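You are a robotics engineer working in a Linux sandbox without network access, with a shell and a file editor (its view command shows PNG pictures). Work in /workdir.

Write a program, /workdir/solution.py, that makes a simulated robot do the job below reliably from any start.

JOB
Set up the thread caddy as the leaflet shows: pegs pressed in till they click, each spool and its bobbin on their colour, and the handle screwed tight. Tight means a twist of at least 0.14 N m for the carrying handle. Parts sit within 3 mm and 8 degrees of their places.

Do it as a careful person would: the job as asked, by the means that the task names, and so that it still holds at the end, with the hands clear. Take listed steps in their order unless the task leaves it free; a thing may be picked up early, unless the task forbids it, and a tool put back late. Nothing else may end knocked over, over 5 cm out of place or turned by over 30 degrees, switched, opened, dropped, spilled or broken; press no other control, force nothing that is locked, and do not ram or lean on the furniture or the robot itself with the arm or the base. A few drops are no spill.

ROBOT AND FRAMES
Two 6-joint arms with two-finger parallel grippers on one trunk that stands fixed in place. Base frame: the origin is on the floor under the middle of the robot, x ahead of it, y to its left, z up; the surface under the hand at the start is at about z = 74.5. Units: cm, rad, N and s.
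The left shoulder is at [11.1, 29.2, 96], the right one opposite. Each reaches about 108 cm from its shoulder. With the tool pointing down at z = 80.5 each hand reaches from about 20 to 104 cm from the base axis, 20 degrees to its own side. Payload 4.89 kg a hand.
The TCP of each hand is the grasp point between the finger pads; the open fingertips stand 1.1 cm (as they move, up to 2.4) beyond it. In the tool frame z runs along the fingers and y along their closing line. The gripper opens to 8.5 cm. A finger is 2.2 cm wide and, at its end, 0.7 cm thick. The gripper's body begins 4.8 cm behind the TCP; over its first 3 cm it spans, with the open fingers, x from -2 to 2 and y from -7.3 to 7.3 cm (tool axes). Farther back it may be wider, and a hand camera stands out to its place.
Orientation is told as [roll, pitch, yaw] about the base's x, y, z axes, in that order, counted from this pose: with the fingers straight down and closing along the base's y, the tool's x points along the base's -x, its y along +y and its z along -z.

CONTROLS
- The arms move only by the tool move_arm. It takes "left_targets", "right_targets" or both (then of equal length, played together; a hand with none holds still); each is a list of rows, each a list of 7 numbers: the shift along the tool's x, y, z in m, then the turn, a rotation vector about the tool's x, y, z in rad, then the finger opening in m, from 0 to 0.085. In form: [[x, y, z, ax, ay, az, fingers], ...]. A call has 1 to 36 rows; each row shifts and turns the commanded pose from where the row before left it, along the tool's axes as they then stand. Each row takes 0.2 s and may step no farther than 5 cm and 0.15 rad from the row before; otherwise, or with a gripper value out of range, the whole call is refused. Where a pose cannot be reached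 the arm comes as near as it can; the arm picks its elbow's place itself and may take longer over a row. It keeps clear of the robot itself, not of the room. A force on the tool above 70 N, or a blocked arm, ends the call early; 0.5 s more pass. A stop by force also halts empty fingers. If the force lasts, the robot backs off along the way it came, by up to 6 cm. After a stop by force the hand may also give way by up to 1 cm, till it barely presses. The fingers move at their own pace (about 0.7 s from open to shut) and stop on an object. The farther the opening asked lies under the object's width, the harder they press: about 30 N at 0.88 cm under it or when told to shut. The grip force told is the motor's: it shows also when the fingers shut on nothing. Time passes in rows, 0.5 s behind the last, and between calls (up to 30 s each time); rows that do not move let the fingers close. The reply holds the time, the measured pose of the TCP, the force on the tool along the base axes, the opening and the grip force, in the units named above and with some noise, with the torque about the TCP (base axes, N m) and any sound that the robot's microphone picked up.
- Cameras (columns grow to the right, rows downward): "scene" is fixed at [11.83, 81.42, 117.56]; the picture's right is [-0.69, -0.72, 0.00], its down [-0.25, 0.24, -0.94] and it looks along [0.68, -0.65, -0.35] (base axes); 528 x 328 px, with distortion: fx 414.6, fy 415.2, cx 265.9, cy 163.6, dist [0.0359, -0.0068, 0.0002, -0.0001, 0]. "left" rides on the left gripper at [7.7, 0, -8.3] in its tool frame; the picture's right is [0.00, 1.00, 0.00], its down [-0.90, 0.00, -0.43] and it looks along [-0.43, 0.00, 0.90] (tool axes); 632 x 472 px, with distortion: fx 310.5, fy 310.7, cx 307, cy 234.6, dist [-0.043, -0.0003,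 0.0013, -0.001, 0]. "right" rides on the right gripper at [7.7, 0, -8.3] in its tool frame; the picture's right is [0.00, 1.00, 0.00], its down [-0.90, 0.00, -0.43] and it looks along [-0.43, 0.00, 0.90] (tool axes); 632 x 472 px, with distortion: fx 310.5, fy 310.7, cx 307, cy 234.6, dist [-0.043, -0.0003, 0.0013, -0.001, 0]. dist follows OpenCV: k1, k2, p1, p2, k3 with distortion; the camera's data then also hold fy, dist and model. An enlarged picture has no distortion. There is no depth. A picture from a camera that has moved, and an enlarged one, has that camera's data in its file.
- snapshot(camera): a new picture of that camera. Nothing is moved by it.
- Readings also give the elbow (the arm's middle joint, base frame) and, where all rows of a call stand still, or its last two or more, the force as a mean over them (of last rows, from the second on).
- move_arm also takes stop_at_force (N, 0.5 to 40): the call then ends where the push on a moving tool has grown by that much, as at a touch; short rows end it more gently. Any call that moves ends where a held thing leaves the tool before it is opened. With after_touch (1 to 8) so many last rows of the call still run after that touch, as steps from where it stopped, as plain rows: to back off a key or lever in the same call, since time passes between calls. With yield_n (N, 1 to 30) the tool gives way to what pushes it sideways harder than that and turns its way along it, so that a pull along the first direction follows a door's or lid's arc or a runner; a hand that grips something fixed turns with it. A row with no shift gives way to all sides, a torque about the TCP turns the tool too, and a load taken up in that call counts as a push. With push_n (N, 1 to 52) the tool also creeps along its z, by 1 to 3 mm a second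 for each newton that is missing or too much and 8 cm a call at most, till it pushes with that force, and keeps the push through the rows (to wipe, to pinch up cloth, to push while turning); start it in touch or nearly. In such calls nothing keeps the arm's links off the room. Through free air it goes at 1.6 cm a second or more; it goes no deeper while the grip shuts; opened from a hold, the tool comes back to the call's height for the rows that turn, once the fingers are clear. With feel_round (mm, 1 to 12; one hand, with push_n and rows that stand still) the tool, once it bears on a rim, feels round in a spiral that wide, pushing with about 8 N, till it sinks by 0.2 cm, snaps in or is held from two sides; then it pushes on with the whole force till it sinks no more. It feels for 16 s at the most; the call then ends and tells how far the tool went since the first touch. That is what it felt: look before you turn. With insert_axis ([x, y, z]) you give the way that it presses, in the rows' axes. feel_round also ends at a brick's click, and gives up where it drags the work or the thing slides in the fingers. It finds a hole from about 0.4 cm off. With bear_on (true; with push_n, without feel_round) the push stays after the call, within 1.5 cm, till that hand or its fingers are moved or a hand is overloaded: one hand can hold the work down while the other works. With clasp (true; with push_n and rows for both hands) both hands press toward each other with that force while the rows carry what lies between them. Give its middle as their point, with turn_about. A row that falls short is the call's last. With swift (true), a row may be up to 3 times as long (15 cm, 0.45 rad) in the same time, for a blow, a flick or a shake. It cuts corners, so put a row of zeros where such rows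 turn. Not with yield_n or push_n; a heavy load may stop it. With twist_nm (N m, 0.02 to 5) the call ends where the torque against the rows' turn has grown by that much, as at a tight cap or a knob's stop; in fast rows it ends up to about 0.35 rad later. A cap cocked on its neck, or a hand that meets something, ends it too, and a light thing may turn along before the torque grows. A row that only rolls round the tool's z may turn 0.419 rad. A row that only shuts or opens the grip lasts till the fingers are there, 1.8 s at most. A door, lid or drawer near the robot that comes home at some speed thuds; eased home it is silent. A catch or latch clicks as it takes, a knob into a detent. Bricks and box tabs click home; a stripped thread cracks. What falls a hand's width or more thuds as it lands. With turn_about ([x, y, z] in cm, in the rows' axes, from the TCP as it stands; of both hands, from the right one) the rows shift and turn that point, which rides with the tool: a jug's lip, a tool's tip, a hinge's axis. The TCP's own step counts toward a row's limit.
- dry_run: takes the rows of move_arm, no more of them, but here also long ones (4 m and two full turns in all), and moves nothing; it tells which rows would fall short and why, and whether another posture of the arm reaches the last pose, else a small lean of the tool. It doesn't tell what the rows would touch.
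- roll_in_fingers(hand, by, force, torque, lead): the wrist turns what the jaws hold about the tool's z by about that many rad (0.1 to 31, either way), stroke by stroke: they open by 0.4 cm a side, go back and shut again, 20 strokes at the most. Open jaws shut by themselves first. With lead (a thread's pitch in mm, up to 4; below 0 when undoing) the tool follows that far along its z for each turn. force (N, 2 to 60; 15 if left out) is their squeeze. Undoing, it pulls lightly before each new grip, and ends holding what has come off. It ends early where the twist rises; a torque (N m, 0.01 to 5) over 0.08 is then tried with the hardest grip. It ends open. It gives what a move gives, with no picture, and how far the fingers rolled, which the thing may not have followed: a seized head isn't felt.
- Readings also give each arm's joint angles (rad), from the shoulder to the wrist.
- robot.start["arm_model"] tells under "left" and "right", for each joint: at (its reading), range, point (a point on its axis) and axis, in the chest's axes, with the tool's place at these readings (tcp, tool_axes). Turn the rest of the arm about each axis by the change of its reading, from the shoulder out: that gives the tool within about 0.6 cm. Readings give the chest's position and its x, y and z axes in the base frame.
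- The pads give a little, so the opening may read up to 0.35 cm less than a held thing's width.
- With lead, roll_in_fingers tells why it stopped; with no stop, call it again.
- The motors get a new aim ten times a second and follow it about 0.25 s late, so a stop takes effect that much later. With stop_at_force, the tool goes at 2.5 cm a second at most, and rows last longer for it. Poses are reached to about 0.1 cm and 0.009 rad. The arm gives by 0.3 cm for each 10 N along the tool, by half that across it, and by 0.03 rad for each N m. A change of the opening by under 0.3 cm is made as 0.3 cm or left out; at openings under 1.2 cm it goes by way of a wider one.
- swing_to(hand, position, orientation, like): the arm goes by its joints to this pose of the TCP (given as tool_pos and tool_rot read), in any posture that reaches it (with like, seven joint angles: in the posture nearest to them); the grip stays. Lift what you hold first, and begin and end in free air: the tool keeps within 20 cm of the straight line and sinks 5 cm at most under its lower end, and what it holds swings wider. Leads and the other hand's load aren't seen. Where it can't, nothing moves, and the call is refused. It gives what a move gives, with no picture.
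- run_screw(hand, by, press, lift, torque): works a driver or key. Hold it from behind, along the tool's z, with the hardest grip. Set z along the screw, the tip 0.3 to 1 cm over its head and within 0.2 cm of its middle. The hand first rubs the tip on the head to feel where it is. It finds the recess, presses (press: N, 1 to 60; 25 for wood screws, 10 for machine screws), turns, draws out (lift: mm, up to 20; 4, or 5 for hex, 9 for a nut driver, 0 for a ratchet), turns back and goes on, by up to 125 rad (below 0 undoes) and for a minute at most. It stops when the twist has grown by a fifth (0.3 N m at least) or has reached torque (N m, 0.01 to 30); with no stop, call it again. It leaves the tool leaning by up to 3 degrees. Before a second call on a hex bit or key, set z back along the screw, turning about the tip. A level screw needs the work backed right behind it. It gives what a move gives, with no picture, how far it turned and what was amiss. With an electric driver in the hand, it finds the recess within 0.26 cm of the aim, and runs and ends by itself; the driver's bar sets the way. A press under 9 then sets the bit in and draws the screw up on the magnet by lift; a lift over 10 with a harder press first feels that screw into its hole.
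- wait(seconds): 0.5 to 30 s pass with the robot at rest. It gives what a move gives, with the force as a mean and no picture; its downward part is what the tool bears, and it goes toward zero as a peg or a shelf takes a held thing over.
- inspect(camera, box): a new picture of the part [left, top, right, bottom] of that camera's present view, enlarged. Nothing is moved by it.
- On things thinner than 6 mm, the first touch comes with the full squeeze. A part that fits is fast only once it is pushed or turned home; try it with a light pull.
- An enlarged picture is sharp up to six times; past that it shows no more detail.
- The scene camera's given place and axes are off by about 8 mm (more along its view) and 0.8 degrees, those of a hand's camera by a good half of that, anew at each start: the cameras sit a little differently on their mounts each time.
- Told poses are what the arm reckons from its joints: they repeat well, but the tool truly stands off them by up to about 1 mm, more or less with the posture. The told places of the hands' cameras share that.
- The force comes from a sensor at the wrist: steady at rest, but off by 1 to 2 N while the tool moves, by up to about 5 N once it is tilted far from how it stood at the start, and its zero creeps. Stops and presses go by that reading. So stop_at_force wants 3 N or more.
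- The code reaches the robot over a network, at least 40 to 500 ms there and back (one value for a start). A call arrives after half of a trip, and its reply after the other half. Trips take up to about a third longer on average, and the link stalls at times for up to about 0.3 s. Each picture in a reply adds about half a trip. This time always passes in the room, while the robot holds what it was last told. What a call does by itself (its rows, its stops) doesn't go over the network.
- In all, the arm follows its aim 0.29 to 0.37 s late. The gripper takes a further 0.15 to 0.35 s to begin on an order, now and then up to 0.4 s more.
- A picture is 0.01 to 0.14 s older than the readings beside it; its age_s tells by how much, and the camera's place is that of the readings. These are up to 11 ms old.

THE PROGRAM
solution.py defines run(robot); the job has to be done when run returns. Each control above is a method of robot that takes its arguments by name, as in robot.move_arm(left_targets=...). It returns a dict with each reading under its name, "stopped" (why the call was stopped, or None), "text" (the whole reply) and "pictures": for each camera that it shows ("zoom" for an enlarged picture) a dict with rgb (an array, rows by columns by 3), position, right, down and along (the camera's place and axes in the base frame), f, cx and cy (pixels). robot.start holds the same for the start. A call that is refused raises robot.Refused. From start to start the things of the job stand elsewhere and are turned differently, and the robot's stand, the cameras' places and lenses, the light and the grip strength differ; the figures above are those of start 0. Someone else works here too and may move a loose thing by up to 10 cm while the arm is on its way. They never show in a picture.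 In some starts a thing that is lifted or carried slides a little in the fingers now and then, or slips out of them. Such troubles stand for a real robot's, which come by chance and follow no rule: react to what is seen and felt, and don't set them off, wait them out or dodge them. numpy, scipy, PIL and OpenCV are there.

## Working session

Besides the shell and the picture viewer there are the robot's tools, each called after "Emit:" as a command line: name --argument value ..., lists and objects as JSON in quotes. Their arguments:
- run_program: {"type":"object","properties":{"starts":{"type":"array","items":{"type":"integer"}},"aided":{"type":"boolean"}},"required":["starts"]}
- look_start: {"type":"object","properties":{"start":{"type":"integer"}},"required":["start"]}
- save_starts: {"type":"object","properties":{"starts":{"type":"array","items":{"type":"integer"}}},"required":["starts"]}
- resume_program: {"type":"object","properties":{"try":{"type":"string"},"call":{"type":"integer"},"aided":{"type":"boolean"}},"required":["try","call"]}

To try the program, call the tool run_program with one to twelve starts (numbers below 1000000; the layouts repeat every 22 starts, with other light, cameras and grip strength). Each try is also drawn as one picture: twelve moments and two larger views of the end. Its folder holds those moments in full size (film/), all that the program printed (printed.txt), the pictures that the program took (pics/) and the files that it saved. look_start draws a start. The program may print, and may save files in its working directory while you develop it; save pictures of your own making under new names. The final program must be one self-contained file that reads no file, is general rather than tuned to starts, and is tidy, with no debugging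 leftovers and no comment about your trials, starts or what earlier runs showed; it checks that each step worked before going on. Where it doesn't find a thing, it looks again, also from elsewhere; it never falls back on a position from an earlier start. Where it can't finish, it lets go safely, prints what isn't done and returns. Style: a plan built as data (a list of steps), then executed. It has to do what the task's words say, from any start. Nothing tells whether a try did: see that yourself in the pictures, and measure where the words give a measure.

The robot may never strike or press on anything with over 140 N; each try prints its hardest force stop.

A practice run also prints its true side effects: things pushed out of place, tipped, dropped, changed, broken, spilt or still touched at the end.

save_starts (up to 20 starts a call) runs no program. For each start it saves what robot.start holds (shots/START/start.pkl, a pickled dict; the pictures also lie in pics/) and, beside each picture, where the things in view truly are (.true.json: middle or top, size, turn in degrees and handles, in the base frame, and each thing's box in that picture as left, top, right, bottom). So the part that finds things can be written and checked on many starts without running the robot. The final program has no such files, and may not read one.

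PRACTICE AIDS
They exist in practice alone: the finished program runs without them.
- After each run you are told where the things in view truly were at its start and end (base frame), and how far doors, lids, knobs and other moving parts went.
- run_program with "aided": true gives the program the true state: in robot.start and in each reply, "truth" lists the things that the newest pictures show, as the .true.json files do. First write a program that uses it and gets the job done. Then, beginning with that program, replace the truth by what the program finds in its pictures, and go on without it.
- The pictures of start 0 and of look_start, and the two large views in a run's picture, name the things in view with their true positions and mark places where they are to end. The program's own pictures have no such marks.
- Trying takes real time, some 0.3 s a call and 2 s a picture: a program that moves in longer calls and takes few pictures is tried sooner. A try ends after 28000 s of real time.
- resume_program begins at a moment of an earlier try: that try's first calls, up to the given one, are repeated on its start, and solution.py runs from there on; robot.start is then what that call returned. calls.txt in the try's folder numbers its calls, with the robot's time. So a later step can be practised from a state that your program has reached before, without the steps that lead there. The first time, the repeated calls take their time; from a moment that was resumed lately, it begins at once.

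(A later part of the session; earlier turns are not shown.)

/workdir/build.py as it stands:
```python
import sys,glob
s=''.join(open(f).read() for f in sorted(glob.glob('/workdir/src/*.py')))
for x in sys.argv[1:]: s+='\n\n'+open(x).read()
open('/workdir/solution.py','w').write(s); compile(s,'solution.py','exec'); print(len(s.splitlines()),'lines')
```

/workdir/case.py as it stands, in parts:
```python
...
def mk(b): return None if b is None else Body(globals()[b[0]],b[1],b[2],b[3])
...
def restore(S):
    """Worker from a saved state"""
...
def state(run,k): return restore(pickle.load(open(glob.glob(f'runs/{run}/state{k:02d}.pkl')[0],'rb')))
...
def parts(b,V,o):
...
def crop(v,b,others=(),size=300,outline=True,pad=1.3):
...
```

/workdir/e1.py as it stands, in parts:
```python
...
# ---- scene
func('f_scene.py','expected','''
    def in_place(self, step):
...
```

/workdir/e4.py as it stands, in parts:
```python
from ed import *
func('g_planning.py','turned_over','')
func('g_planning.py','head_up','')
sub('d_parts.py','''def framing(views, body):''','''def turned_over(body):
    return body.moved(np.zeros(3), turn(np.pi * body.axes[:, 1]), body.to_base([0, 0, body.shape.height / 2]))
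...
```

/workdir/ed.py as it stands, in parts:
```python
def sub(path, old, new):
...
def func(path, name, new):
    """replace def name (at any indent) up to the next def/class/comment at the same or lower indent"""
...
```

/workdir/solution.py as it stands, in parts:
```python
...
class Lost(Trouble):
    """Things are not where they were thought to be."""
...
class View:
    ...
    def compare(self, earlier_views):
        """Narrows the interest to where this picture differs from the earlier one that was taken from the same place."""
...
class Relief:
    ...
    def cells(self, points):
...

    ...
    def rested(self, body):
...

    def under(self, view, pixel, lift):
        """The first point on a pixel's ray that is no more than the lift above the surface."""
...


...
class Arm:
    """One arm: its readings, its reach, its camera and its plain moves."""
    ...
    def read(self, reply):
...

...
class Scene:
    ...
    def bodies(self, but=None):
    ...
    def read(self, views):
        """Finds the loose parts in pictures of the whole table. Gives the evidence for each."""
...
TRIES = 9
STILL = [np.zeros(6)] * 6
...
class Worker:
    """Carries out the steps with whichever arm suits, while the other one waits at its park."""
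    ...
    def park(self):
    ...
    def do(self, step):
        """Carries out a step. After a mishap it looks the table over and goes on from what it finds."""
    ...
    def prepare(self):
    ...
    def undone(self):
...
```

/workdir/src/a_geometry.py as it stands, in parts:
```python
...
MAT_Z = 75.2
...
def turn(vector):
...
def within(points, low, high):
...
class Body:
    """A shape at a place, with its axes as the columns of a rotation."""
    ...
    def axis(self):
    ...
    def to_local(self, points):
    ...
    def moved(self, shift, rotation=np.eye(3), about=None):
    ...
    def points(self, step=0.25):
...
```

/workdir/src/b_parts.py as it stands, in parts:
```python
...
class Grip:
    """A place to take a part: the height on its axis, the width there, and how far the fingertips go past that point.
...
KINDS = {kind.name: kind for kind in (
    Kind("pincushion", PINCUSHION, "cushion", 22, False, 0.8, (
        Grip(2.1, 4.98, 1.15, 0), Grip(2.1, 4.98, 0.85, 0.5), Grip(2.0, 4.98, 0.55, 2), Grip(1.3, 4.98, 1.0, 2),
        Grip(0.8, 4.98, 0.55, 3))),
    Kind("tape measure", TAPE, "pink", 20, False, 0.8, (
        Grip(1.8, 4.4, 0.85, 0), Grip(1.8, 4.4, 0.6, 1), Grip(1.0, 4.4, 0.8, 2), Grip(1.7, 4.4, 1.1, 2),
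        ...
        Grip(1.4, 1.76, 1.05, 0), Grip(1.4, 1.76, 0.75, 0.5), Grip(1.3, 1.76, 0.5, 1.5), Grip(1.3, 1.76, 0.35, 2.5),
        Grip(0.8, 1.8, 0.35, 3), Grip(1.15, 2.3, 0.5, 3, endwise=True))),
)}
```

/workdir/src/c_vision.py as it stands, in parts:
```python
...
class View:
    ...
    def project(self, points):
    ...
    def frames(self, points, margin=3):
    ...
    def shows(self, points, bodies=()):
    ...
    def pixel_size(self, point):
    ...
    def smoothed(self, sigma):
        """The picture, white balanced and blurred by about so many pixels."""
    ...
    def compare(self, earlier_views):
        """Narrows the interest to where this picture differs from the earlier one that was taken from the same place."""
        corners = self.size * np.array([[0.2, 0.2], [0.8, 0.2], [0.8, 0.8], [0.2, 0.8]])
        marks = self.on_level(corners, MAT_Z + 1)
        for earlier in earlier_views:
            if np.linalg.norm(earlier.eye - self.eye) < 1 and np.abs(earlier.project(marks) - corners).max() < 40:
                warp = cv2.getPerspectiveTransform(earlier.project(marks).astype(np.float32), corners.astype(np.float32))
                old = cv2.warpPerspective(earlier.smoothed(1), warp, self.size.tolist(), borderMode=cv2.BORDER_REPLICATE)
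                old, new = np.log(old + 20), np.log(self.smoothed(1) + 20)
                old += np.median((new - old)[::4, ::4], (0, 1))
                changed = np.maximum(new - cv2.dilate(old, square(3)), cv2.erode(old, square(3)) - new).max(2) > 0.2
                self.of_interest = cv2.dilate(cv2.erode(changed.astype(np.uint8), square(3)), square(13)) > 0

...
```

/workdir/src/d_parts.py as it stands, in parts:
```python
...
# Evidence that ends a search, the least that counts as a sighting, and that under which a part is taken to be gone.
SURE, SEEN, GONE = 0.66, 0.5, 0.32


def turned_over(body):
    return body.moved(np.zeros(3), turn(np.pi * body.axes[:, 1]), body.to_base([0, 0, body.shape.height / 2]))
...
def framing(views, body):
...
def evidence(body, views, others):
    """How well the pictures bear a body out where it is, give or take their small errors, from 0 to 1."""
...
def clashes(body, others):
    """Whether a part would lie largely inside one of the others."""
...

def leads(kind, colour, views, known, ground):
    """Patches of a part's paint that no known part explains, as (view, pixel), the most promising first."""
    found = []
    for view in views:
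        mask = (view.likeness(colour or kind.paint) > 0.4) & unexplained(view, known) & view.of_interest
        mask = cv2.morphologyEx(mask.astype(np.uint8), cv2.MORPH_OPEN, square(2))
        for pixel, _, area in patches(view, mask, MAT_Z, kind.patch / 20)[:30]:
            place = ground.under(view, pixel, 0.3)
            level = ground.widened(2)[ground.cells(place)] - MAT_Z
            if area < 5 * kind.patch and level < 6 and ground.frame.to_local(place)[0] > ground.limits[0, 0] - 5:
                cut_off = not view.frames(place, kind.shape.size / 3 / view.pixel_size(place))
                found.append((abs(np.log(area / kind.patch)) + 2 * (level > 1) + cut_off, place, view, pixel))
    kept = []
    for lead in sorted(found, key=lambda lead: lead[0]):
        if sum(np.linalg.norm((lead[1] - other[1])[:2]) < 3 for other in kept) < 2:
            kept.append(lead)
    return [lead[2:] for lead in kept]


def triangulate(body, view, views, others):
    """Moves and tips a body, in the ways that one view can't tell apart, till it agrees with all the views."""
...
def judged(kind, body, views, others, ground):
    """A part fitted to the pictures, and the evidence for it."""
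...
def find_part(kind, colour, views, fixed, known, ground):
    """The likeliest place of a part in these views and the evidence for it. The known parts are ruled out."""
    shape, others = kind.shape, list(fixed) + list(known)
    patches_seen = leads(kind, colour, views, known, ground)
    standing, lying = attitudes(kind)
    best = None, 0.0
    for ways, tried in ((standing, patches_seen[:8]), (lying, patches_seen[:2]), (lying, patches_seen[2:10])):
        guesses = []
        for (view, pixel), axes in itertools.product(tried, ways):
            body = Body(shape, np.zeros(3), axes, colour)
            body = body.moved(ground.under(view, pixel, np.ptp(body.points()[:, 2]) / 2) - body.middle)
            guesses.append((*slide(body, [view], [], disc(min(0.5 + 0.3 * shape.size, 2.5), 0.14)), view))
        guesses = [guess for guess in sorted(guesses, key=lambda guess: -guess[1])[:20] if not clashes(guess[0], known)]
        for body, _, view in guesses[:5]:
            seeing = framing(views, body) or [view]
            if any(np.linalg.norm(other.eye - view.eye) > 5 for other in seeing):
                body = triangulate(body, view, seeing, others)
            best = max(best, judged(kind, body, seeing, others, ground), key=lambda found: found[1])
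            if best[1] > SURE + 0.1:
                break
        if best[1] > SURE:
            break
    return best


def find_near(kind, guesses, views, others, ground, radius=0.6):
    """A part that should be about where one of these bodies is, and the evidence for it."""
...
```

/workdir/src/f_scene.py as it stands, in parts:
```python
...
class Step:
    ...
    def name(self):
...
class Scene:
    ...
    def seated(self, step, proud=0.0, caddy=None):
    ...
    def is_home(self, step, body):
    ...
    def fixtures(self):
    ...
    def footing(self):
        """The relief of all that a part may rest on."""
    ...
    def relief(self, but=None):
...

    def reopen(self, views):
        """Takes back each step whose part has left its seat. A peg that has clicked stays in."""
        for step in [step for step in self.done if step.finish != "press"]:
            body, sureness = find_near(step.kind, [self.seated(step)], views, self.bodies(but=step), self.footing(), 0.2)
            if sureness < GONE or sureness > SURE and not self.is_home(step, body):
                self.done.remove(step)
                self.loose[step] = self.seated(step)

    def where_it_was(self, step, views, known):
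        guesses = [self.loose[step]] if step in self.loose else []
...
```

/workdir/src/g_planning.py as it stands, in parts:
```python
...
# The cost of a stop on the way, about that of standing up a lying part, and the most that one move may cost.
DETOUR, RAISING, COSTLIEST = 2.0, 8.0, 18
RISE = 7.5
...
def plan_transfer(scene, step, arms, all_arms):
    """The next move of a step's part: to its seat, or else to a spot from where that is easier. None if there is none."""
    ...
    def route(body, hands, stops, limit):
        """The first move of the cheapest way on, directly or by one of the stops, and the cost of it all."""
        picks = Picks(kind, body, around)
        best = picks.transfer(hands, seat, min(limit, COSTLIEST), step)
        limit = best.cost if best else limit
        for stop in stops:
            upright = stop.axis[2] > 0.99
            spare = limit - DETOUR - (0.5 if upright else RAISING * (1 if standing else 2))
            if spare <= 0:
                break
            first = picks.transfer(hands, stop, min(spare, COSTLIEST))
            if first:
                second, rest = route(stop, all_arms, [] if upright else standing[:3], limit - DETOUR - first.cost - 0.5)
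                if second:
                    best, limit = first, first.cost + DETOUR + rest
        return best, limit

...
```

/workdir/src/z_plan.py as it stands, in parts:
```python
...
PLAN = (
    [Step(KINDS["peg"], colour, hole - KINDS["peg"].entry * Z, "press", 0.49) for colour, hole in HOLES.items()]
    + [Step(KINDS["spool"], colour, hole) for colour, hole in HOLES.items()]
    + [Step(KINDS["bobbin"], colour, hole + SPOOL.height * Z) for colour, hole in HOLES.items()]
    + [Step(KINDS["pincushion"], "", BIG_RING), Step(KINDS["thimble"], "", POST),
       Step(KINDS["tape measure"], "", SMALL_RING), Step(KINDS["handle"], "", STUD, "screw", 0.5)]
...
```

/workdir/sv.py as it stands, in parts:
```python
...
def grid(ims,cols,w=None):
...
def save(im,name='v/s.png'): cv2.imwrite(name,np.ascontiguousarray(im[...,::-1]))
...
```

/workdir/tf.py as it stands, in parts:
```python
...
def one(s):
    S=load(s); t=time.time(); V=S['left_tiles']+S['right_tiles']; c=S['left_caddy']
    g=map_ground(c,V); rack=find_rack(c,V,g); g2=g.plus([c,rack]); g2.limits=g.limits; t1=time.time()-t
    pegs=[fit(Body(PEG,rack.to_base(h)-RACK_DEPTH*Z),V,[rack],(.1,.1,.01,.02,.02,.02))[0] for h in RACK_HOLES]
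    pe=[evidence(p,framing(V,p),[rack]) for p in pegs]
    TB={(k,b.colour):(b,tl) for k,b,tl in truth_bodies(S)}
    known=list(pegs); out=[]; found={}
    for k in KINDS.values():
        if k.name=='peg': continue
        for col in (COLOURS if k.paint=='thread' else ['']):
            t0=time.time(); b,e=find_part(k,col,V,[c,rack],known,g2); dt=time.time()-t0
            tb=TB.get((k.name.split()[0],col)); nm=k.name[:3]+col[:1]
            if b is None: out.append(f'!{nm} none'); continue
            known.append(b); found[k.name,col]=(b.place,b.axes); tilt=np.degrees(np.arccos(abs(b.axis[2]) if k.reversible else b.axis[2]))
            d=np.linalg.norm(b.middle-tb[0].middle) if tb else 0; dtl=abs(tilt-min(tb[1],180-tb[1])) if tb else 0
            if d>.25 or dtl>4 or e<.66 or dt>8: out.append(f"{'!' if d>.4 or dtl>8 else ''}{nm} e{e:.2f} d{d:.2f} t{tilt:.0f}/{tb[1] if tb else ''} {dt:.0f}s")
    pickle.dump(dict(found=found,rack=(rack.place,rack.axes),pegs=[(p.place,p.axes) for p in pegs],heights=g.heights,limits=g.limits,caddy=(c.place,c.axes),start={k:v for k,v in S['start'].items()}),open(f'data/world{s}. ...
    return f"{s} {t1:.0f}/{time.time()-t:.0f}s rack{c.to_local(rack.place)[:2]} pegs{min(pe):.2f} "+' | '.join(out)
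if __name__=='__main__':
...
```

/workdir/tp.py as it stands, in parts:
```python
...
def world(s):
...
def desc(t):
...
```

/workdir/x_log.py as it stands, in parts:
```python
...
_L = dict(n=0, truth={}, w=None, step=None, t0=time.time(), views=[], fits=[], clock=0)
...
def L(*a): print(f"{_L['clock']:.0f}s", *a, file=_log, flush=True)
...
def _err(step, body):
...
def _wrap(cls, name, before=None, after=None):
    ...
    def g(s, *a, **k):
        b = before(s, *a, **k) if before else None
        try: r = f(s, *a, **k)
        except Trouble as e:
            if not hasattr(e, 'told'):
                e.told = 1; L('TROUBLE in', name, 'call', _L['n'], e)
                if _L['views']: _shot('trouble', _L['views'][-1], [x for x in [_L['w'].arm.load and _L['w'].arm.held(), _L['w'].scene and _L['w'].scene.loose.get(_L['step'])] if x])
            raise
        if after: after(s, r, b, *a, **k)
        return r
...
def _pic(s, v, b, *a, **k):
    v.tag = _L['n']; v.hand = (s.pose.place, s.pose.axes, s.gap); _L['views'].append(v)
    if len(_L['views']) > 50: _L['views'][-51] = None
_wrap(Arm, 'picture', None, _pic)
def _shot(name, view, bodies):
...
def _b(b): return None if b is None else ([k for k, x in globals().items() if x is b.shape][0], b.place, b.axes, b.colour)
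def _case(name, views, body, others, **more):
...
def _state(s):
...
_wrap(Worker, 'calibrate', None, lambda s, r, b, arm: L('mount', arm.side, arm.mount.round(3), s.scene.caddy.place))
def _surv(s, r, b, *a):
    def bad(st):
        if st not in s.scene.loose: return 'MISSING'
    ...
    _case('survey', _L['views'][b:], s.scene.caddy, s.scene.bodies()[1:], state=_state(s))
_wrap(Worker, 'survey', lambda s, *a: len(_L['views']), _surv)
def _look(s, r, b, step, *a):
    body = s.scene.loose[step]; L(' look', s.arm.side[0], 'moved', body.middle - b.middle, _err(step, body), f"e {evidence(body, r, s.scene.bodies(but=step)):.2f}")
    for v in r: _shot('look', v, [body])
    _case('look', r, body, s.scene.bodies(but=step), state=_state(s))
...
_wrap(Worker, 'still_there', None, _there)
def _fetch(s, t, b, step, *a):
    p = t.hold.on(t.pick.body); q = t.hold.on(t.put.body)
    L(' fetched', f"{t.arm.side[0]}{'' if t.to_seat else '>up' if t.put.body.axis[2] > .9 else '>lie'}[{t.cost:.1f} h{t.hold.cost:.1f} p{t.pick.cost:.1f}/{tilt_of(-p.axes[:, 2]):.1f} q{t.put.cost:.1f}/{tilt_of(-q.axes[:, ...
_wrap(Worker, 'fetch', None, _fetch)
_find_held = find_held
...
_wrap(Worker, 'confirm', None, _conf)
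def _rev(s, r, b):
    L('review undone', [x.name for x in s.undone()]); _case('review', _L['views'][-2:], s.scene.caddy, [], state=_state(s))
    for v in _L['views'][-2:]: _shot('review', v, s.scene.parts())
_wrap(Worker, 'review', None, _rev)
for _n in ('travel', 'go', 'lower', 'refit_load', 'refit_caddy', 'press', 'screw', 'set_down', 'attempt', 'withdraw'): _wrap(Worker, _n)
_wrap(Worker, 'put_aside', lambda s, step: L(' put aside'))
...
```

```bash
cd /workdir && export OMP_NUM_THREADS=1 OPENBLAS_NUM_THREADS=1 && cat > tq.py <<'EOF'
from tp import *
def case(seed):
    rng=np.random.default_rng(seed); s=seed%22; sc,arms=world(s)
    k=int(rng.choice([0,1,2,3,4,0,1,2,3,4,5,7,9,10,12,14,15,16,17,18])) if len(sys.argv)<4 else int(rng.choice([int(x) for x in sys.argv[3].split(',')])); st=PLAN[k]
    for x in PLAN[:k]: sc.loose.pop(x,0); sc.done.append(x)
    rel=sc.relief(but=st); a,b=sc.loose[st].middle,sc.seated(st).middle
    for _ in range(300):
        p=a+(b-a)*rng.uniform(0,.8)+rng.normal(0,3.5,3)
        tilt=np.pi/2 if st.kind.name in('peg','handle') else rng.choice([0,np.pi/2,np.pi/2,np.pi]) if st.kind.name in('spool','bobbin','thimble') else rng.choice([0,np.pi])
        body=Body(st.kind.shape,np.zeros(3),turn(rng.uniform(0,7)*Z)@turn(tilt*Y),st.thread); body=rel.rested(body.moved(p-body.middle))
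        P=body.points(); h=rel.heights[rel.cells(P)]
        if (h>P[:,2].min()-.1).mean()>.75 and h.max()<P[:,2].min()+.1 and h.max()<MAT_Z+4: break
    sc.loose[st]=body
    return s,sc,arms,st
def one(seed):
    s,sc,arms,st=case(seed); body=sc.loose[st]; o=[]; t0=time.time()
    for k in range(5):
        t=plan_transfer(sc,st,arms,arms)
        if t is None: o.append('!!NONE'); break
        o.append(desc(t)+('e' if t.hold.grip.endwise else ''))
        if t.to_seat: break
        sc.loose[st]=t.put.body
    else: o.append('!!LOOP')
    return f"{seed} L{s} {st.kind.name[:3]}{st.colour[:1]} {sc.caddy.to_local(body.middle).round(0)} ax{(body.axis@sc.caddy.axes).round(1)} "+' '.join(o)+f' {time.time()-t0:.0f}s'
if __name__=='__main__':
    cv2.setNumThreads(1)
    with mp.Pool(2) as p:
        for r in p.imap(one,range(int(sys.argv[1]),int(sys.argv[2]))): print(r,flush=True)
EOF
timeout 560 python tq.py 0 50 | cut -c1-230
```

```text
0 L0 thi [  5. -17.   1.] ax[1. 0. 0.] r>lie[3.2 h2.0 p0.7/0.2 q0.5/0.1] r>up[8.8 h3.0 p4.1/1.0 q1.7/0.6] r[0.0 h0.0 p0.0/0.0 q0.0/0.0] 30s
1 L1 pegp [-10.  -3.   2.] ax[1.  0.1 0. ] r[11.9 h3.5 p3.2/0.9 q5.3/0.6] 1s
2 L2 pin [ 5. 22.  2.] ax[0. 0. 1.] l[0.0 h0.0 p0.0/0.0 q0.0/0.0] 0s
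3 L3 pin [-1. 31.  2.] ax[0. 0. 1.] l[0.2 h0.0 p0.2/0.0 q0.0/0.0] 0s
4 L4 bobg [ -6. -24.   1.] ax[-0.  0. -1.] l[0.0 h0.0 p0.0/0.0 q0.0/0.0] 0s
5 L5 bobr [-8. -1.  3.] ax[-0.  0. -1.] r[0.4 h0.0 p0.4/0.0 q0.0/0.0] 0s
6 L6 pegb [-9.  0.  2.] ax[-1.  -0.3  0. ] r[11.8 h3.0 p3.6/0.9 q5.2/0.6] 1s
7 L7 tap [ -5. -20.   1.] ax[ 0.  0. -1.] r>lie[7.9 h2.5 p3.3/0.9 q2.1/0.6] r>up[4.9 h0.0 p2.5/0.8 q2.4/0.8] r[0.0 h0.0 p0.0/0.0 q0.0/0.0] 5s
8 L8 bobg [-9. -6.  3.] ax[-1.   0.2  0. ] r>up[16.1 h5.5 p9.4/1.1 q1.2/0.5] r[0.0 h0.0 p0.0/0.0 q0.0/0.0] 151s
9 L9 pegb [-10.   4.   2.] ax[ 1.  -0.1  0. ] r[12.1 h3.0 p4.0/0.9 q5.2/0.6] 1s
10 L10 bobp [ -2. -13.   4.] ax[0. 0. 1.] r[2.4 h2.0 p0.4/0.0 q0.0/0.0] 1s
11 L11 pegg [-7. -2.  2.] ax[1.  0.2 0. ] l[15.5 h3.0 p2.9/0.6 q9.6/0.9] 2s
12 L12 spop [-4. 35.  2.] ax[0. 0. 1.] l[1.3 h0.0 p0.4/0.2 q0.9/0.2] 1s
13 L13 thi [ -1. -16.   1.] ax[ 0. -0. -1.] r>lie[10.1 h3.5 p4.6/0.8 q2.1/0.7] l>up[8.8 h3.0 p4.1/1.0 q1.7/0.6] r[0.0 h0.0 p0.0/0.0 q0.0/0.0] 31s
14 L14 pegb [-18. -16.   0.] ax[-0.7 -0.7  0. ] r[11.5 h3.0 p3.3/0.9 q5.2/0.6] 1s
15 L15 tap [-10. -22.   1.] ax[ 0.  0. -1.] r>lie[7.6 h2.5 p2.4/0.8 q2.7/0.8] r>up[4.9 h0.0 p2.5/0.8 q2.4/0.8] r[0.0 h0.0 p0.0/0.0 q0.0/0.0] 5s
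16 L16 spor [-0. 38.  2.] ax[1.  0.1 0. ] l>up[5.5 h0.6 p2.5/0.8 q2.4/0.8] l[0.0 h0.0 p0.0/0.0 q0.0/0.0] 1s
17 L17 bobg [-25. -21.  -0.] ax[-0.  0. -1.] l[1.4 h0.5 p0.9/0.0 q0.0/0.0] 0s
18 L18 thi [-5. -4.  3.] ax[ 0.5 -0.9  0. ] l>lie[6.1 h3.5 p2.2/0.0 q0.4/0.1]e r>lie[1.4 h1.0 p0.2/0.1 q0.1/0.1] l>up[8.8 h3.0 p4.0/1.0 q1.7/0.6] r[0.0 h0.0 p0.0/0.0 q0.0/0.0] 45s
19 L19 spog [-4. 24.  2.] ax[-0.  0. -1.] l[0.0 h0.0 p0.0/0.0 q0.0/0.0] 0s
20 L20 thi [  6. -15.   1.] ax[0.9 0.4 0. ] r>lie[2.4 h1.5 p0.4/0.0 q0.5/0.1] r>up[8.8 h3.0 p4.1/1.0 q1.7/0.6] r[0.0 h0.0 p0.0/0.0 q0.0/0.0] 38s
21 L21 pegy [-16.   1.   0.] ax[ 0. -1.  0.] l>lie[9.1 h4.0 p5.0/0.0 q0.1/0.0]e l[12.7 h3.0 p2.5/0.8 q7.2/0.8] 18s
22 L0 bobp [-12. -24.   1.] ax[0.9 0.5 0. ] r>up[9.9 h5.0 p2.5/0.8 q2.4/0.8] l[0.1 h0.0 p0.0/0.0 q0.1/0.0] 94s
23 L1 pegr [-10.   6.   2.] ax[-1.  -0.2  0. ] l[14.9 h3.5 p1.9/0.6 q9.6/0.9] 2s
24 L2 pegg [-10.   2.   2.] ax[-0.5 -0.9  0. ] r[14.0 h3.5 p3.3/0.8 q7.3/0.8] 3s
25 L3 spor [-6. 26.  2.] ax[0. 0. 1.] l[0.2 h0.0 p0.1/0.0 q0.0/0.0] 0s
26 L4 thi [-15.  -8.   1.] ax[ 0.2 -1.   0. ] l>lie[4.0 h3.0 p0.7/0.0 q0.3/0.1]e r>up[8.8 h3.0 p4.0/1.0 q1.7/0.6] r[0.0 h0.0 p0.0/0.0 q0.0/0.0] 35s
27 L5 pegr [-10.   7.   2.] ax[ 0.9 -0.5  0. ] r[16.6 h5.0 p4.4/0.8 q7.2/0.8] 4s
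28 L6 bobr [-5.  2.  3.] ax[-0.  0. -1.] r[0.1 h0.0 p0.1/0.0 q0.0/0.0] 0s
29 L7 tap [ -0. -24.   1.] ax[0. 0. 1.] r[0.0 h0.0 p0.0/0.0 q0.0/0.0] 0s
30 L8 pegg [-10.   1.   2.] ax[-0.4  0.9  0. ] r[12.3 h3.5 p3.6/0.9 q5.2/0.6] 2s
31 L9 spor [-4. 20.  2.] ax[ 0.  0. -1.] l[0.0 h0.0 p0.0/0.0 q0.0/0.0] 0s
32 L10 thi [ -3. -21.   1.] ax[ 1.  -0.2  0. ] l>lie[1.8 h1.0 p0.4/0.0 q0.4/0.1] l>up[8.7 h3.0 p4.0/1.0 q1.7/0.6] r[0.0 h0.0 p0.0/0.0 q0.0/0.0] 33s
33 L11 thi [-5. -6.  3.] ax[0.9 0.4 0. ] r>lie[6.3 h3.5 p2.3/0.2 q0.5/0.1] r>up[8.9 h3.0 p4.1/1.0 q1.7/0.6] r[0.0 h0.0 p0.0/0.0 q0.0/0.0] 33s
34 L12 pegy [-9.  3.  2.] ax[0.8 0.6 0. ] l[15.9 h3.5 p2.9/0.6 q9.6/0.9] 3s
35 L13 pegg [-8.  3.  2.] ax[1.  0.1 0. ] r[12.3 h3.5 p3.6/0.9 q5.2/0.6] 1s
36 L14 pegg [-9. -1.  2.] ax[-0.5  0.9  0. ] r[11.5 h3.0 p3.4/0.9 q5.2/0.6] 1s
37 L15 pegb [-5. -5.  2.] ax[0.1 1.  0. ] !!NONE 12s
38 L16 pegp [-6. -6.  2.] ax[ 0.7 -0.8  0. ] l[14.7 h3.0 p4.4/0.8 q7.3/0.8] 3s
39 L17 han [ 4. 24.  2.] ax[ 0.6 -0.8  0. ] l>up[5.9 h0.2 p1.7/0.5 q4.1/1.1] l[0.0 h0.0 p0.0/0.0 q0.0/0.0] 1s
40 L18 spog [-18.  28.   2.] ax[ 0.3 -1.   0. ] l>up[5.7 h0.6 p2.6/0.8 q2.4/0.8] r[0.0 h0.0 p0.0/0.0 q0.0/0.0] 1s
41 L19 bobr [-9.  5.  3.] ax[-0.  0. -1.] l[0.5 h0.0 p0.5/0.0 q0.0/0.0] 0s
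42 L20 pegy [-9.  5.  2.] ax[-0.8  0.6  0. ] r[15.3 h3.5 p4.6/0.8 q7.2/0.8] 3s
43 L21 spor [-21.  39.   2.] ax[0.2 1.  0. ] l>up[5.6 h0.6 p2.5/0.8 q2.5/0.8] l[0.0 h0.0 p0.0/0.0 q0.0/0.0] 1s
44 L0 bobr [-19. -18.   1.] ax[0. 0. 1.] l[0.0 h0.0 p0.0/0.0 q0.0/0.0] 0s
45 L1 tap [ -1. -19.   1.] ax[ 0. -0. -1.] r>lie[8.2 h2.5 p4.1/1.1 q1.6/0.5] r>up[5.0 h0.0 p2.5/0.8 q2.4/0.8] r[0.0 h0.0 p0.0/0.0 q0.0/0.0] 5s
46 L2 spor [-23.  27.   2.] ax[ 0.  0. -1.] r[0.0 h0.0 p0.0/0.0 q0.0/0.0] 0s
47 L3 pegy [-11.  -2.   2.] ax[-0.8 -0.6  0. ] l[15.4 h3.0 p2.8/0.6 q9.6/0.9] 2s
48 L4 pegg [-8.  5.  2.] ax[ 0.9 -0.5  0. ] r[12.5 h3.0 p4.3/0.9 q5.2/0.6] 2s
49 L5 pegr [-8.  5.  2.] ax[0.9 0.3 0. ] r[16.4 h5.0 p1.8/0.6 q9.7/0.9] 3s
```

```bash
cd /workdir && export OMP_NUM_THREADS=1 OPENBLAS_NUM_THREADS=1 && cat > e5.py <<'EOF'
from ed import *
sub('g_planning.py','RAISING * (1 if standing else 2))','RAISING)')
sub('g_planning.py','2.0, 8.0, 18','2.0, 10.5, 18')
sub('b_parts.py','''        Grip(0.8, 1.8, 0.35, 3), Grip(1.15''','''        Grip(1.65, 1.76, 0.35, 2.5), Grip(0.8, 1.8, 0.35, 3), Grip(1.15''')
X='/workdir/x_log.py'
sub(X,'''def _look(s, r, b, step, *a):
''','''def _look(s, r, b, step, *a):
    r = _L['views'][-2:]
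''')
sub(X,'''def _fetch(s, t, b, step, *a):''','''def _fetch(s, step, t):''')
sub(X,''' lean {t.hold.lean:.2f} gap {s.arm.gap}")
_wrap(Worker, 'fetch', None, _fetch)''',''' lean {t.hold.lean:.2f} grip {t.hold.grip.height},{t.hold.grip.reach} at {s.scene.caddy.to_local(t.pick.body.middle).round(1)} ax {(t.pick.body.axis @ s.scene.caddy.axes).round(2)} z {p.place[2]:.2f}")
_wrap(Worker, 'pick_up', _fetch)''')
sub(X,"L(' fetched', ","L(' pick', ")
sub(X,'''def _rev(s, r, b):
    L('review undone', [x.name for x in s.undone()]); _case('review', _L['views'][-2:], s.scene.caddy, [], state=_state(s))
    for v in _L['views'][-2:]: _shot('review', v, s.scene.parts())
_wrap(Worker, 'review', None, _rev)
''','''def _read(s, r, b, views):
    was, done, t0 = b
    def note(st):
        if r[st] == 0: return 'MISSING'
        body = s.loose[st]; e = _err(st, body); off = e and np.abs(np.array(e[4:e.index(']')].split(), float)).max() > .4
        moved = st in was and np.linalg.norm(body.middle - was[st].middle) > 1
        return f"e{r[st]:.2f} at{s.caddy.to_local(body.middle).round(1)} {e}" if moved or off or st in done else ''
    L('read', len(views), f'pics {time.process_time() - t0:.0f}s', 'REOPENED' * (len(done) > len(s.done)), ' | '.join(f"{st.name} {note(st)}" for st in r if note(st)))
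    _case('survey', views, s.caddy, s.bodies()[1:], state=_state(_L['w']), was={PLAN.index(k): _b(x) for k, x in was.items()})
_wrap(Scene, 'read', lambda s, v: (dict(s.loose), list(s.done), time.process_time()), _read)
''')
s=open(X).read(); a=s.index('def _surv('); b=s.index('def _look('); open(X,'w').write(s[:a]+s[b:])
sub(X,"if len(_L['views']) > 50: _L['views'][-51] = None","del _L['views'][:-4]")
sub(X,'''                if _L['views']: _shot(''','''                if _L['views'] and _L['w'].scene and _L['w'].scene.ground: _case('trouble', _L['views'][-2:], _L['w'].scene.loose.get(_L['step']), _L['w'].scene.bodies(but=_L['step']), state=_state(_L['w']))
                if _L['views']: _shot(''')
EOF
python e5.py && cat > x_drop.py <<'EOF'
# dev only: forced drops
_rng = np.random.default_rng(int(time.time() * 1000) % 100000); _D = dict(armed=False, dropped=[])
def _arm(s, r, b, step, t):
    if PLAN.index(step) in _DROP and step not in _D['dropped']: _D['armed'] = True; _D['dropped'].append(step)
_wrap(Worker, 'pick_up', None, _arm)
_play = Arm.play
def _play2(s, rows, **o):
    if not (_D['armed'] and s.load): return _play(s, rows, **o)
    _D['armed'] = False; k = int(_rng.integers(0, max(1, min(len(rows) - 2, 12))))
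    rows = [[float(x) for x in row] + [(s.opening if i < k else s.load_gap + .4) / 100] for i, row in enumerate(rows)]
    s.read(s.robot.move_arm(**{f"{s.side}_targets": rows}, **o)); s.load = None; s.opening = s.load_gap + .4; _play(s, STILL[:3]); L('FORCED DROP row', k, 'of', len(rows))
    raise Lost('dropped')
Arm.play = _play2
def _run(robot):
    w = Worker(robot, PLAN); w.prepare(); global TRIES; TRIES = 5
    for k in _ONLY:
        try: w.do(PLAN[k])
        except Trouble as e: print(e)
    w.park()
EOF
echo '_ONLY=_DROP=[0,1,2,3,4]' > x_set.py && python build.py x_log.py x_drop.py x_set.py && python -m pyflakes solution.py 2>/dev/null | head; python tq.py 0 8 16 | cut -c1-200; cat > t14.py <<'EOF'
from case import *
import time
for f in sys.argv[1:]:
    D=case(f); w=restore(D['state']); sc=w.scene
    first=case(sorted(glob.glob(os.path.dirname(glob.glob(f)[0])+'/*_survey.pkl'))[0])['views'][:16]
    if 'was' in D: sc.loose={PLAN[k]:mk(b) for k,b in D['was'].items()}
    V=D['views'][:16]
    for v in V: v.compare(first)
    was=dict(sc.loose); t=time.time(); n=len(sc.done); r=sc.read(V)
    print(f,f'{time.time()-t:.0f}s',n,len(sc.done),[(s.name,round(e,2),sc.caddy.to_local(sc.loose[s].middle).round(1).tolist() if s in sc.loose else None) for s,e in r.items() if e<.6 or PLAN.index(s)==D['step']])
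EOF
ls runs/022_*/*survey.pkl | tr '\n' ' '
```

```text
2147 lines
0 L0 thi [ -3. -21.   1.] ax[ 0. -0. -1.] r>lie[8.1 h3.5 p2.5/0.8 q2.1/0.7] r>up[8.3 h3.0 p2.9/0.9 q2.4/0.8] r[0.0 h0.0 p0.0/0.0 q0.0/0.0] 12s
1 L1 thi [ -3. -16.   1.] ax[0. 0. 1.] r[1.5 h0.5 p1.0/0.0 q0.0/0.0] 0s
2 L2 thi [ -1. -19.   1.] ax[ 0.3 -0.9  0. ] r[9.7 h2.0 p4.2/1.1 q3.5/0.5] 1s
3 L3 thi [-16. -17.   1.] ax[0. 0. 1.] r[0.0 h0.0 p0.0/0.0 q0.0/0.0] 0s
4 L4 thi [-7. -3.  3.] ax[-0.7  0.7  0. ] r[15.7 h3.0 p9.2/1.1 q3.5/0.5] 4s
5 L5 thi [ -3. -17.   1.] ax[-0.  0. -1.] r>lie[8.1 h3.5 p2.6/0.8 q2.1/0.7] r>up[8.3 h3.0 p2.9/0.9 q2.4/0.8] r[0.0 h0.0 p0.0/0.0 q0.0/0.0] 9s
6 L6 thi [  0. -18.   1.] ax[0. 0. 1.] r[0.1 h0.0 p0.1/0.0 q0.0/0.0] 0s
7 L7 thi [-10. -23.   1.] ax[-0.7  0.7  0. ] r>up[7.9 h2.5 p1.3/0.5 q4.1/1.1] r[0.0 h0.0 p0.0/0.0 q0.0/0.0] 2s
runs/022_start22/0048_survey.pkl runs/022_start22/0277_survey.pkl runs/022_start22/0603_survey.pkl runs/022_start22/0634_survey.pkl runs/022_start22/0659_survey.pkl runs/022_start22/0689_survey.pkl runs/022_start22/0719_survey.pkl runs/022_start22/0749_survey.pkl runs/022_start38/0047_survey.pkl runs/022_start38/0137_survey.pkl runs/022_start38/0215_survey.pkl runs/022_start38/0245_survey.pkl runs/022_start38/0270_survey.pkl runs/022_start38/0300_survey.pkl runs/022_start38/0326_survey.pkl runs/022_start38/0356_survey.pkl runs/022_start42/0047_survey.pkl runs/022_start42/0135_survey.pkl runs/022_start42/0165_survey.pkl runs/022_start43/0047_survey.pkl runs/022_start43/0301_survey.pkl runs/022_start43/0480_survey.pkl runs/022_start43/0565_survey.pkl runs/022_start43/0590_survey.pkl runs/022_start43/0670_survey.pkl runs/022_start43/0695_survey.pkl runs/022_start43/0787_survey.pkl runs/022_start45/0046_survey.pkl runs/022_start46/0046_survey.pkl runs/022_start46/0131_survey.pkl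 runs/022_start46/0190_survey.pkl runs/022_start46/0254_survey.pkl runs/022_start46/0318_survey.pkl runs/022_start46/0352_survey.pkl runs/022_start46/0387_survey.pkl runs/022_start46/0455_survey.pkl runs/022_start46/0520_survey.pkl runs/022_start46/0590_survey.pkl runs/022_start46/0677_survey.pkl runs/022_start46/0776_survey.pkl runs/022_start46/0864_survey.pkl runs/022_start47/0072_survey.pkl runs/022_start52/0046_survey.pkl 
```

```bash
cd /workdir && export OMP_NUM_THREADS=1 OPENBLAS_NUM_THREADS=1 && sed -i 's/^import time$/import time,os/' t14.py && (python t14.py runs/022_start22/0277_survey.pkl runs/022_start22/0603_survey.pkl runs/022_start38/0137_survey.pkl runs/022_start38/0215_survey.pkl runs/022_start42/0135_survey.pkl > o1.txt 2>&1 & python t14.py runs/022_start43/0301_survey.pkl runs/022_start43/0480_survey.pkl runs/022_start43/0565_survey.pkl runs/022_start46/0131_survey.pkl runs/022_start46/0254_survey.pkl runs/022_start46/0455_survey.pkl > o2.txt 2>&1; wait); cat o1.txt o2.txt | cut -c1-330
```

```text
runs/022_start22/0277_survey.pkl 5s 8 8 [('blue spool', 0.73, [-1.0, 21.4, 2.2])]
runs/022_start22/0603_survey.pkl 3s 18 18 [('thimble', 0.75, [-8.4, -4.6, 3.1])]
runs/022_start38/0137_survey.pkl 5s 2 2 [('peg of the green hole', 0.94, [-19.3, -4.5, 4.2])]
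runs/022_start38/0215_survey.pkl 5s 4 4 [('peg of the purple hole', 0.6, [-28.6, 49.1, -0.4])]
runs/022_start42/0135_survey.pkl 6s 1 1 [('peg of the yellow hole', 0.84, [0.1, 5.8, 5.8])]
runs/022_start43/0301_survey.pkl 5s 9 9 [('purple spool', 0.82, [-6.0, 32.6, 2.2])]
runs/022_start43/0480_survey.pkl 6s 16 15 [('yellow bobbin', 0.0, [0.0, 5.8, 8.8]), ('thimble', 0.74, [-8.3, -4.5, 3.1])]
runs/022_start43/0565_survey.pkl 7s 16 16 [('thimble', 0.0, None)]
runs/022_start46/0131_survey.pkl 5s 1 1 [('peg of the yellow hole', 0.89, [-19.3, 0.0, 4.3])]
runs/022_start46/0254_survey.pkl 12s 1 1 [('peg of the yellow hole', 0.93, [-19.3, -8.9, 4.1]), ('peg of the blue hole', 0.59, [-9.5, 27.1, 0.4])]
runs/022_start46/0455_survey.pkl 15s 2 2 [('peg of the green hole', 0.68, [-5.2, -22.9, 0.0])]
```

```bash
cd /workdir && export OMP_NUM_THREADS=1 OPENBLAS_NUM_THREADS=1 && cat > t15.py <<'EOF'
from case import *
D=case('runs/022_start38/0215_survey.pkl'); w=restore(D['state']); sc=w.scene; sc.loose=state('022_start38',4).scene.loose
first=case('runs/022_start38/0047_survey.pkl')['views'][:16]; V=D['views'][:16]
for v in V: v.compare(first)
r=sc.read(V); print(r[PLAN[4]], sc.caddy.to_local(sc.loose[PLAN[4]].middle))
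for f in ['022_start43/0480','022_start43/0565','022_start43/0787','022_start22/0603','022_start22/0749']:
    D=case(f'runs/{f}_survey.pkl'); w=restore(D['state']); sc=w.scene; V=D['views'][:16]; o=[]
    for st in sc.done[5:]:
        b,e=find_near(st.kind,[sc.seated(st)],V,sc.bodies(but=st),sc.footing(),.2)
        F=framing(V,sc.seated(st))
        o.append(f"{st.kind.name[:3]}{st.colour[:1]} {e:.2f}/{evidence(sc.seated(st),F,sc.bodies(but=st)):.2f}{'' if b and sc.is_home(st,b) else '!'}")
    print(f,' '.join(o))
EOF
python t15.py
```

```text
0.6233433868181728 [-28.89  49.1   -0.68]
022_start43/0480 spor 0.75/0.73 spoy 0.79/0.80 spog 0.75/0.76 spob 0.77/0.77 spop 0.75/0.77 bobr 0.78/0.74 boby 0.00/0.68! bobg 0.75/0.77 bobb 0.78/0.79 bobp 0.81/0.78 pin 0.78/0.76
022_start43/0565 spor 0.75/0.67 spoy 0.82/0.83 spog 0.75/0.75 spob 0.77/0.76 spop 0.76/0.76 bobr 0.76/0.67 boby 0.78/0.51 bobg 0.77/0.74 bobb 0.79/0.79 bobp 0.80/0.77 pin 0.76/0.77
022_start43/0787 spor 0.75/0.68 spoy 0.80/0.80 spog 0.75/0.75 spob 0.76/0.75 spop 0.75/0.75 bobr 0.76/0.72 boby 0.77/0.58 bobg 0.75/0.76 bobb 0.80/0.82 bobp 0.81/0.80 pin 0.77/0.76
022_start22/0603 spor 0.78/0.77 spoy 0.84/0.81 spog 0.76/0.75 spob 0.78/0.78 spop 0.75/0.75 bobr 0.78/0.75 boby 0.80/0.78 bobg 0.77/0.77 bobb 0.83/0.79 bobp 0.81/0.83 pin 0.79/0.78 tap 0.87/0.86 han 0.74/0.74
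022_start22/0749 spor 0.77/0.76 spoy 0.82/0.80 spog 0.74/0.74 spob 0.78/0.78 spop 0.76/0.75 bobr 0.80/0.76 boby 0.00/0.76! bobg 0.79/0.79 bobb 0.81/0.79 bobp 0.83/0.82 pin 0.78/0.77 tap 0.87/0.87 han 0.75/0.74
```

```bash
cd /workdir && export OMP_NUM_THREADS=1 OPENBLAS_NUM_THREADS=1 && cat > t15.py <<'EOF'
from case import *
D=case('runs/022_start38/0215_survey.pkl'); w=restore(D['state']); sc=w.scene; L0=state('022_start38',4).scene.loose
print(sc.caddy.to_local(L0[PLAN[4]].middle))
first=case('runs/022_start38/0047_survey.pkl')['views'][:16]; V=D['views'][:16]
for v in V: v.compare(first)
k=KINDS['peg']; known=sc.parts(but=PLAN[4])
for v,p in leads(k,'',V,known,sc.footing()): print(V.index(v),sc.caddy.to_local(sc.footing().under(v,p,.3)))
b,e=find_part(k,'',V,sc.fixtures(),known,sc.footing()); print(e,sc.caddy.to_local(b.middle),b.axis)
ims=[crop(v,b,pad=2) for v in framing(V,b)][:3]; f=sc.loose[PLAN[4]]
ims+=[crop(v,f,pad=2) for v in framing(V,f)][:1]
save(grid(ims,4))
EOF
python t15.py
```

```text
[-28.83  48.02  -1.01]
11 [ 0.15 70.2  -0.4 ]
0 [-2.79  1.5   2.8 ]
8 [-3.3  -0.01  2.3 ]
11 [ 1.5 72.8 -0.4]
8 [0.64 0.83 4.1 ]
10 [-8.96 -8.39  2.6 ]
6 [  9.19 -17.05  -0.1 ]
10 [-19.38   9.08   1.9 ]
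2 [-19.35  -8.96   1.9 ]
2 [-19.34  -4.51   1.9 ]
1 [ 11.15 -12.45   4.3 ]
2 [-19.32  -0.03   1.9 ]
5 [-19.33  -4.66   1.9 ]
10 [-19.38   4.6    1.9 ]
5 [-19.34  -9.12   1.9 ]
13 [-19.42   9.25   1.9 ]
1 [ -7.04 -12.8    3.1 ]
1 [-10.17 -12.87   3.1 ]
10 [-19.41   0.21   1.9 ]
1 [  9.89 -12.34   3.1 ]
13 [-19.39   4.76   1.9 ]
7 [-8.37 -5.19  3.2 ]
0.6919036989540172 [ 2.07 73.49 -0.36] [ 1.    0.08 -0.02]
```

View /workdir/v/s.png

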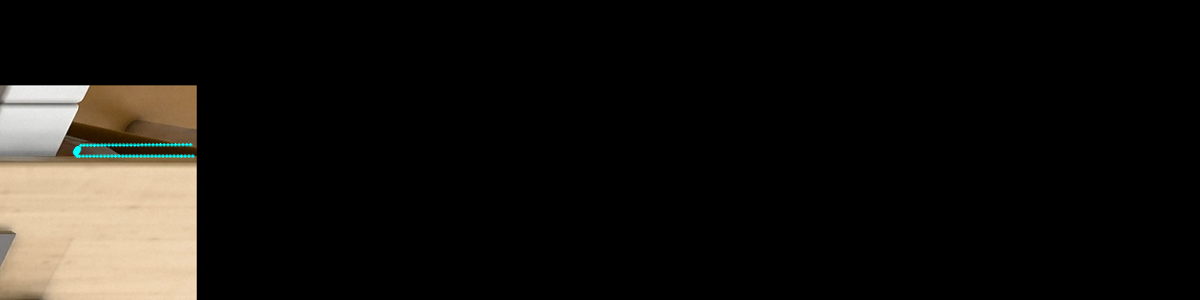

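```bash
cd /workdir && export OMP_NUM_THREADS=1 OPENBLAS_NUM_THREADS=1 && cat > e6.py <<'EOF'
from ed import *
sub('c_vision.py','''                old = cv2.warpPerspective(earlier.smoothed(1), warp, self.size.tolist(), borderMode=cv2.BORDER_REPLICATE)
''','''                old = cv2.warpPerspective(earlier.smoothed(1), warp, self.size.tolist(), self.smoothed(1).copy(),
                                          borderMode=cv2.BORDER_TRANSPARENT)
''')
sub('d_parts.py','''def leads(kind, colour, views, known, ground):
    """Patches of a part's paint that no known part explains, as (view, pixel), the most promising first."""''','''def ruled_out(point, views, bodies):
    """Whether a point shows in views whose interest is narrowed, and is of interest in none of them."""
    interests = [view.of_interest[tuple(view.project(point)[::-1].astype(int))] for view in views
                 if view.of_interest is not True and view.shows(point[None], bodies)[0]]
    return bool(interests) and not any(interests)


def leads(kind, colour, views, fixed, known, ground):
    """Patches of a part's paint that no known part explains, as (view, pixel), the most promising first."""''')
sub('d_parts.py','''            if area < 5 * kind.patch and level < 6 and ground.frame.to_local(place)[0] > ground.limits[0, 0] - 5:
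                cut_off = not view.frames(place, kind.shape.size / 3 / view.pixel_size(place))
                found.append((abs(np.log(area / kind.patch)) + 2 * (level > 1) + cut_off, place, view, pixel))''','''            if area < 5 * kind.patch and level < 6 and within(ground.frame.to_local(place)[:2], *(ground.limits + ROUND_THE_MAT)):
                cut_off = not view.frames(place, kind.shape.size / 3 / view.pixel_size(place))
                doubts = (level > 1) * 1.5 + cut_off + 3 * ruled_out(place, views, fixed + known)
                found.append((abs(np.log(area / kind.patch)) + doubts, place, view, pixel))''')
sub('d_parts.py','''SURE, SEEN, GONE = 0.66, 0.5, 0.32
''','''SURE, SEEN, GONE = 0.66, 0.5, 0.32
# How far beyond the mat's corners a part is looked for.
ROUND_THE_MAT = np.array([[-4, -22], [10, 22]])
''')
sub('d_parts.py','''    shape, others = kind.shape, list(fixed) + list(known)
    patches_seen = leads(kind, colour, views, known, ground)''','''    shape, others = kind.shape, fixed + known
    patches_seen = leads(kind, colour, views, fixed, known, ground)''')
sub('d_parts.py','''        guesses = [guess for guess in sorted(guesses, key=lambda guess: -guess[1])[:20] if not clashes(guess[0], known)]
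        for body, _, view in guesses[:5]:
            seeing = framing(views, body) or [view]
            if any(np.linalg.norm(other.eye - view.eye) > 5 for other in seeing):
                body = triangulate(body, view, seeing, others)
            best = max(best, judged(kind, body, seeing, others, ground), key=lambda found: found[1])
''','''        guesses = [(body, view) for body, _, view in sorted(guesses, key=lambda guess: -guess[1])[:20]
                   if framing(views, body) and not clashes(body, known)]
        for body, view in guesses[:5]:
            seeing = framing(views, body)
            if any(np.linalg.norm(other.eye - view.eye) > 5 for other in seeing):
                body = triangulate(body, view, seeing, others)
            body, sureness = judged(kind, body, seeing, others, ground)
            if sureness > best[1] and not ruled_out(body.middle, views, others):
                best = body, sureness
''')
func('f_scene.py','reopen','''
    def reopen(self, views):
        """Takes back each step whose part doesn't show on its seat. A peg that has clicked stays in."""
        for step in [step for step in self.done if step.finish != "press"]:
            seat = self.seated(step)
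            if evidence(seat, framing(views, seat), self.bodies(but=step)) < SEEN - 0.05:
                self.done.remove(step)
                self.loose[step] = seat
''')
EOF
python e6.py && python build.py x_log.py x_drop.py x_set.py && sed -i "s/leads(k,'',V,known/leads(k,'',V,sc.fixtures(),known/; s/^for v,p in leads\(.*\): print/for v,p in leads\1[:5]: print/" t15.py && python t15.py
```

```text
2161 lines
[-28.83  48.02  -1.01]
0 [-2.79  1.5   2.8 ]
8 [-3.3  -0.01  2.3 ]
8 [0.64 0.83 4.1 ]
6 [  9.19 -17.05  -0.1 ]
10 [-19.38   9.08   1.9 ]
0.364801940505608 [-3.08  1.03  4.38] [0.88 0.25 0.41]
```

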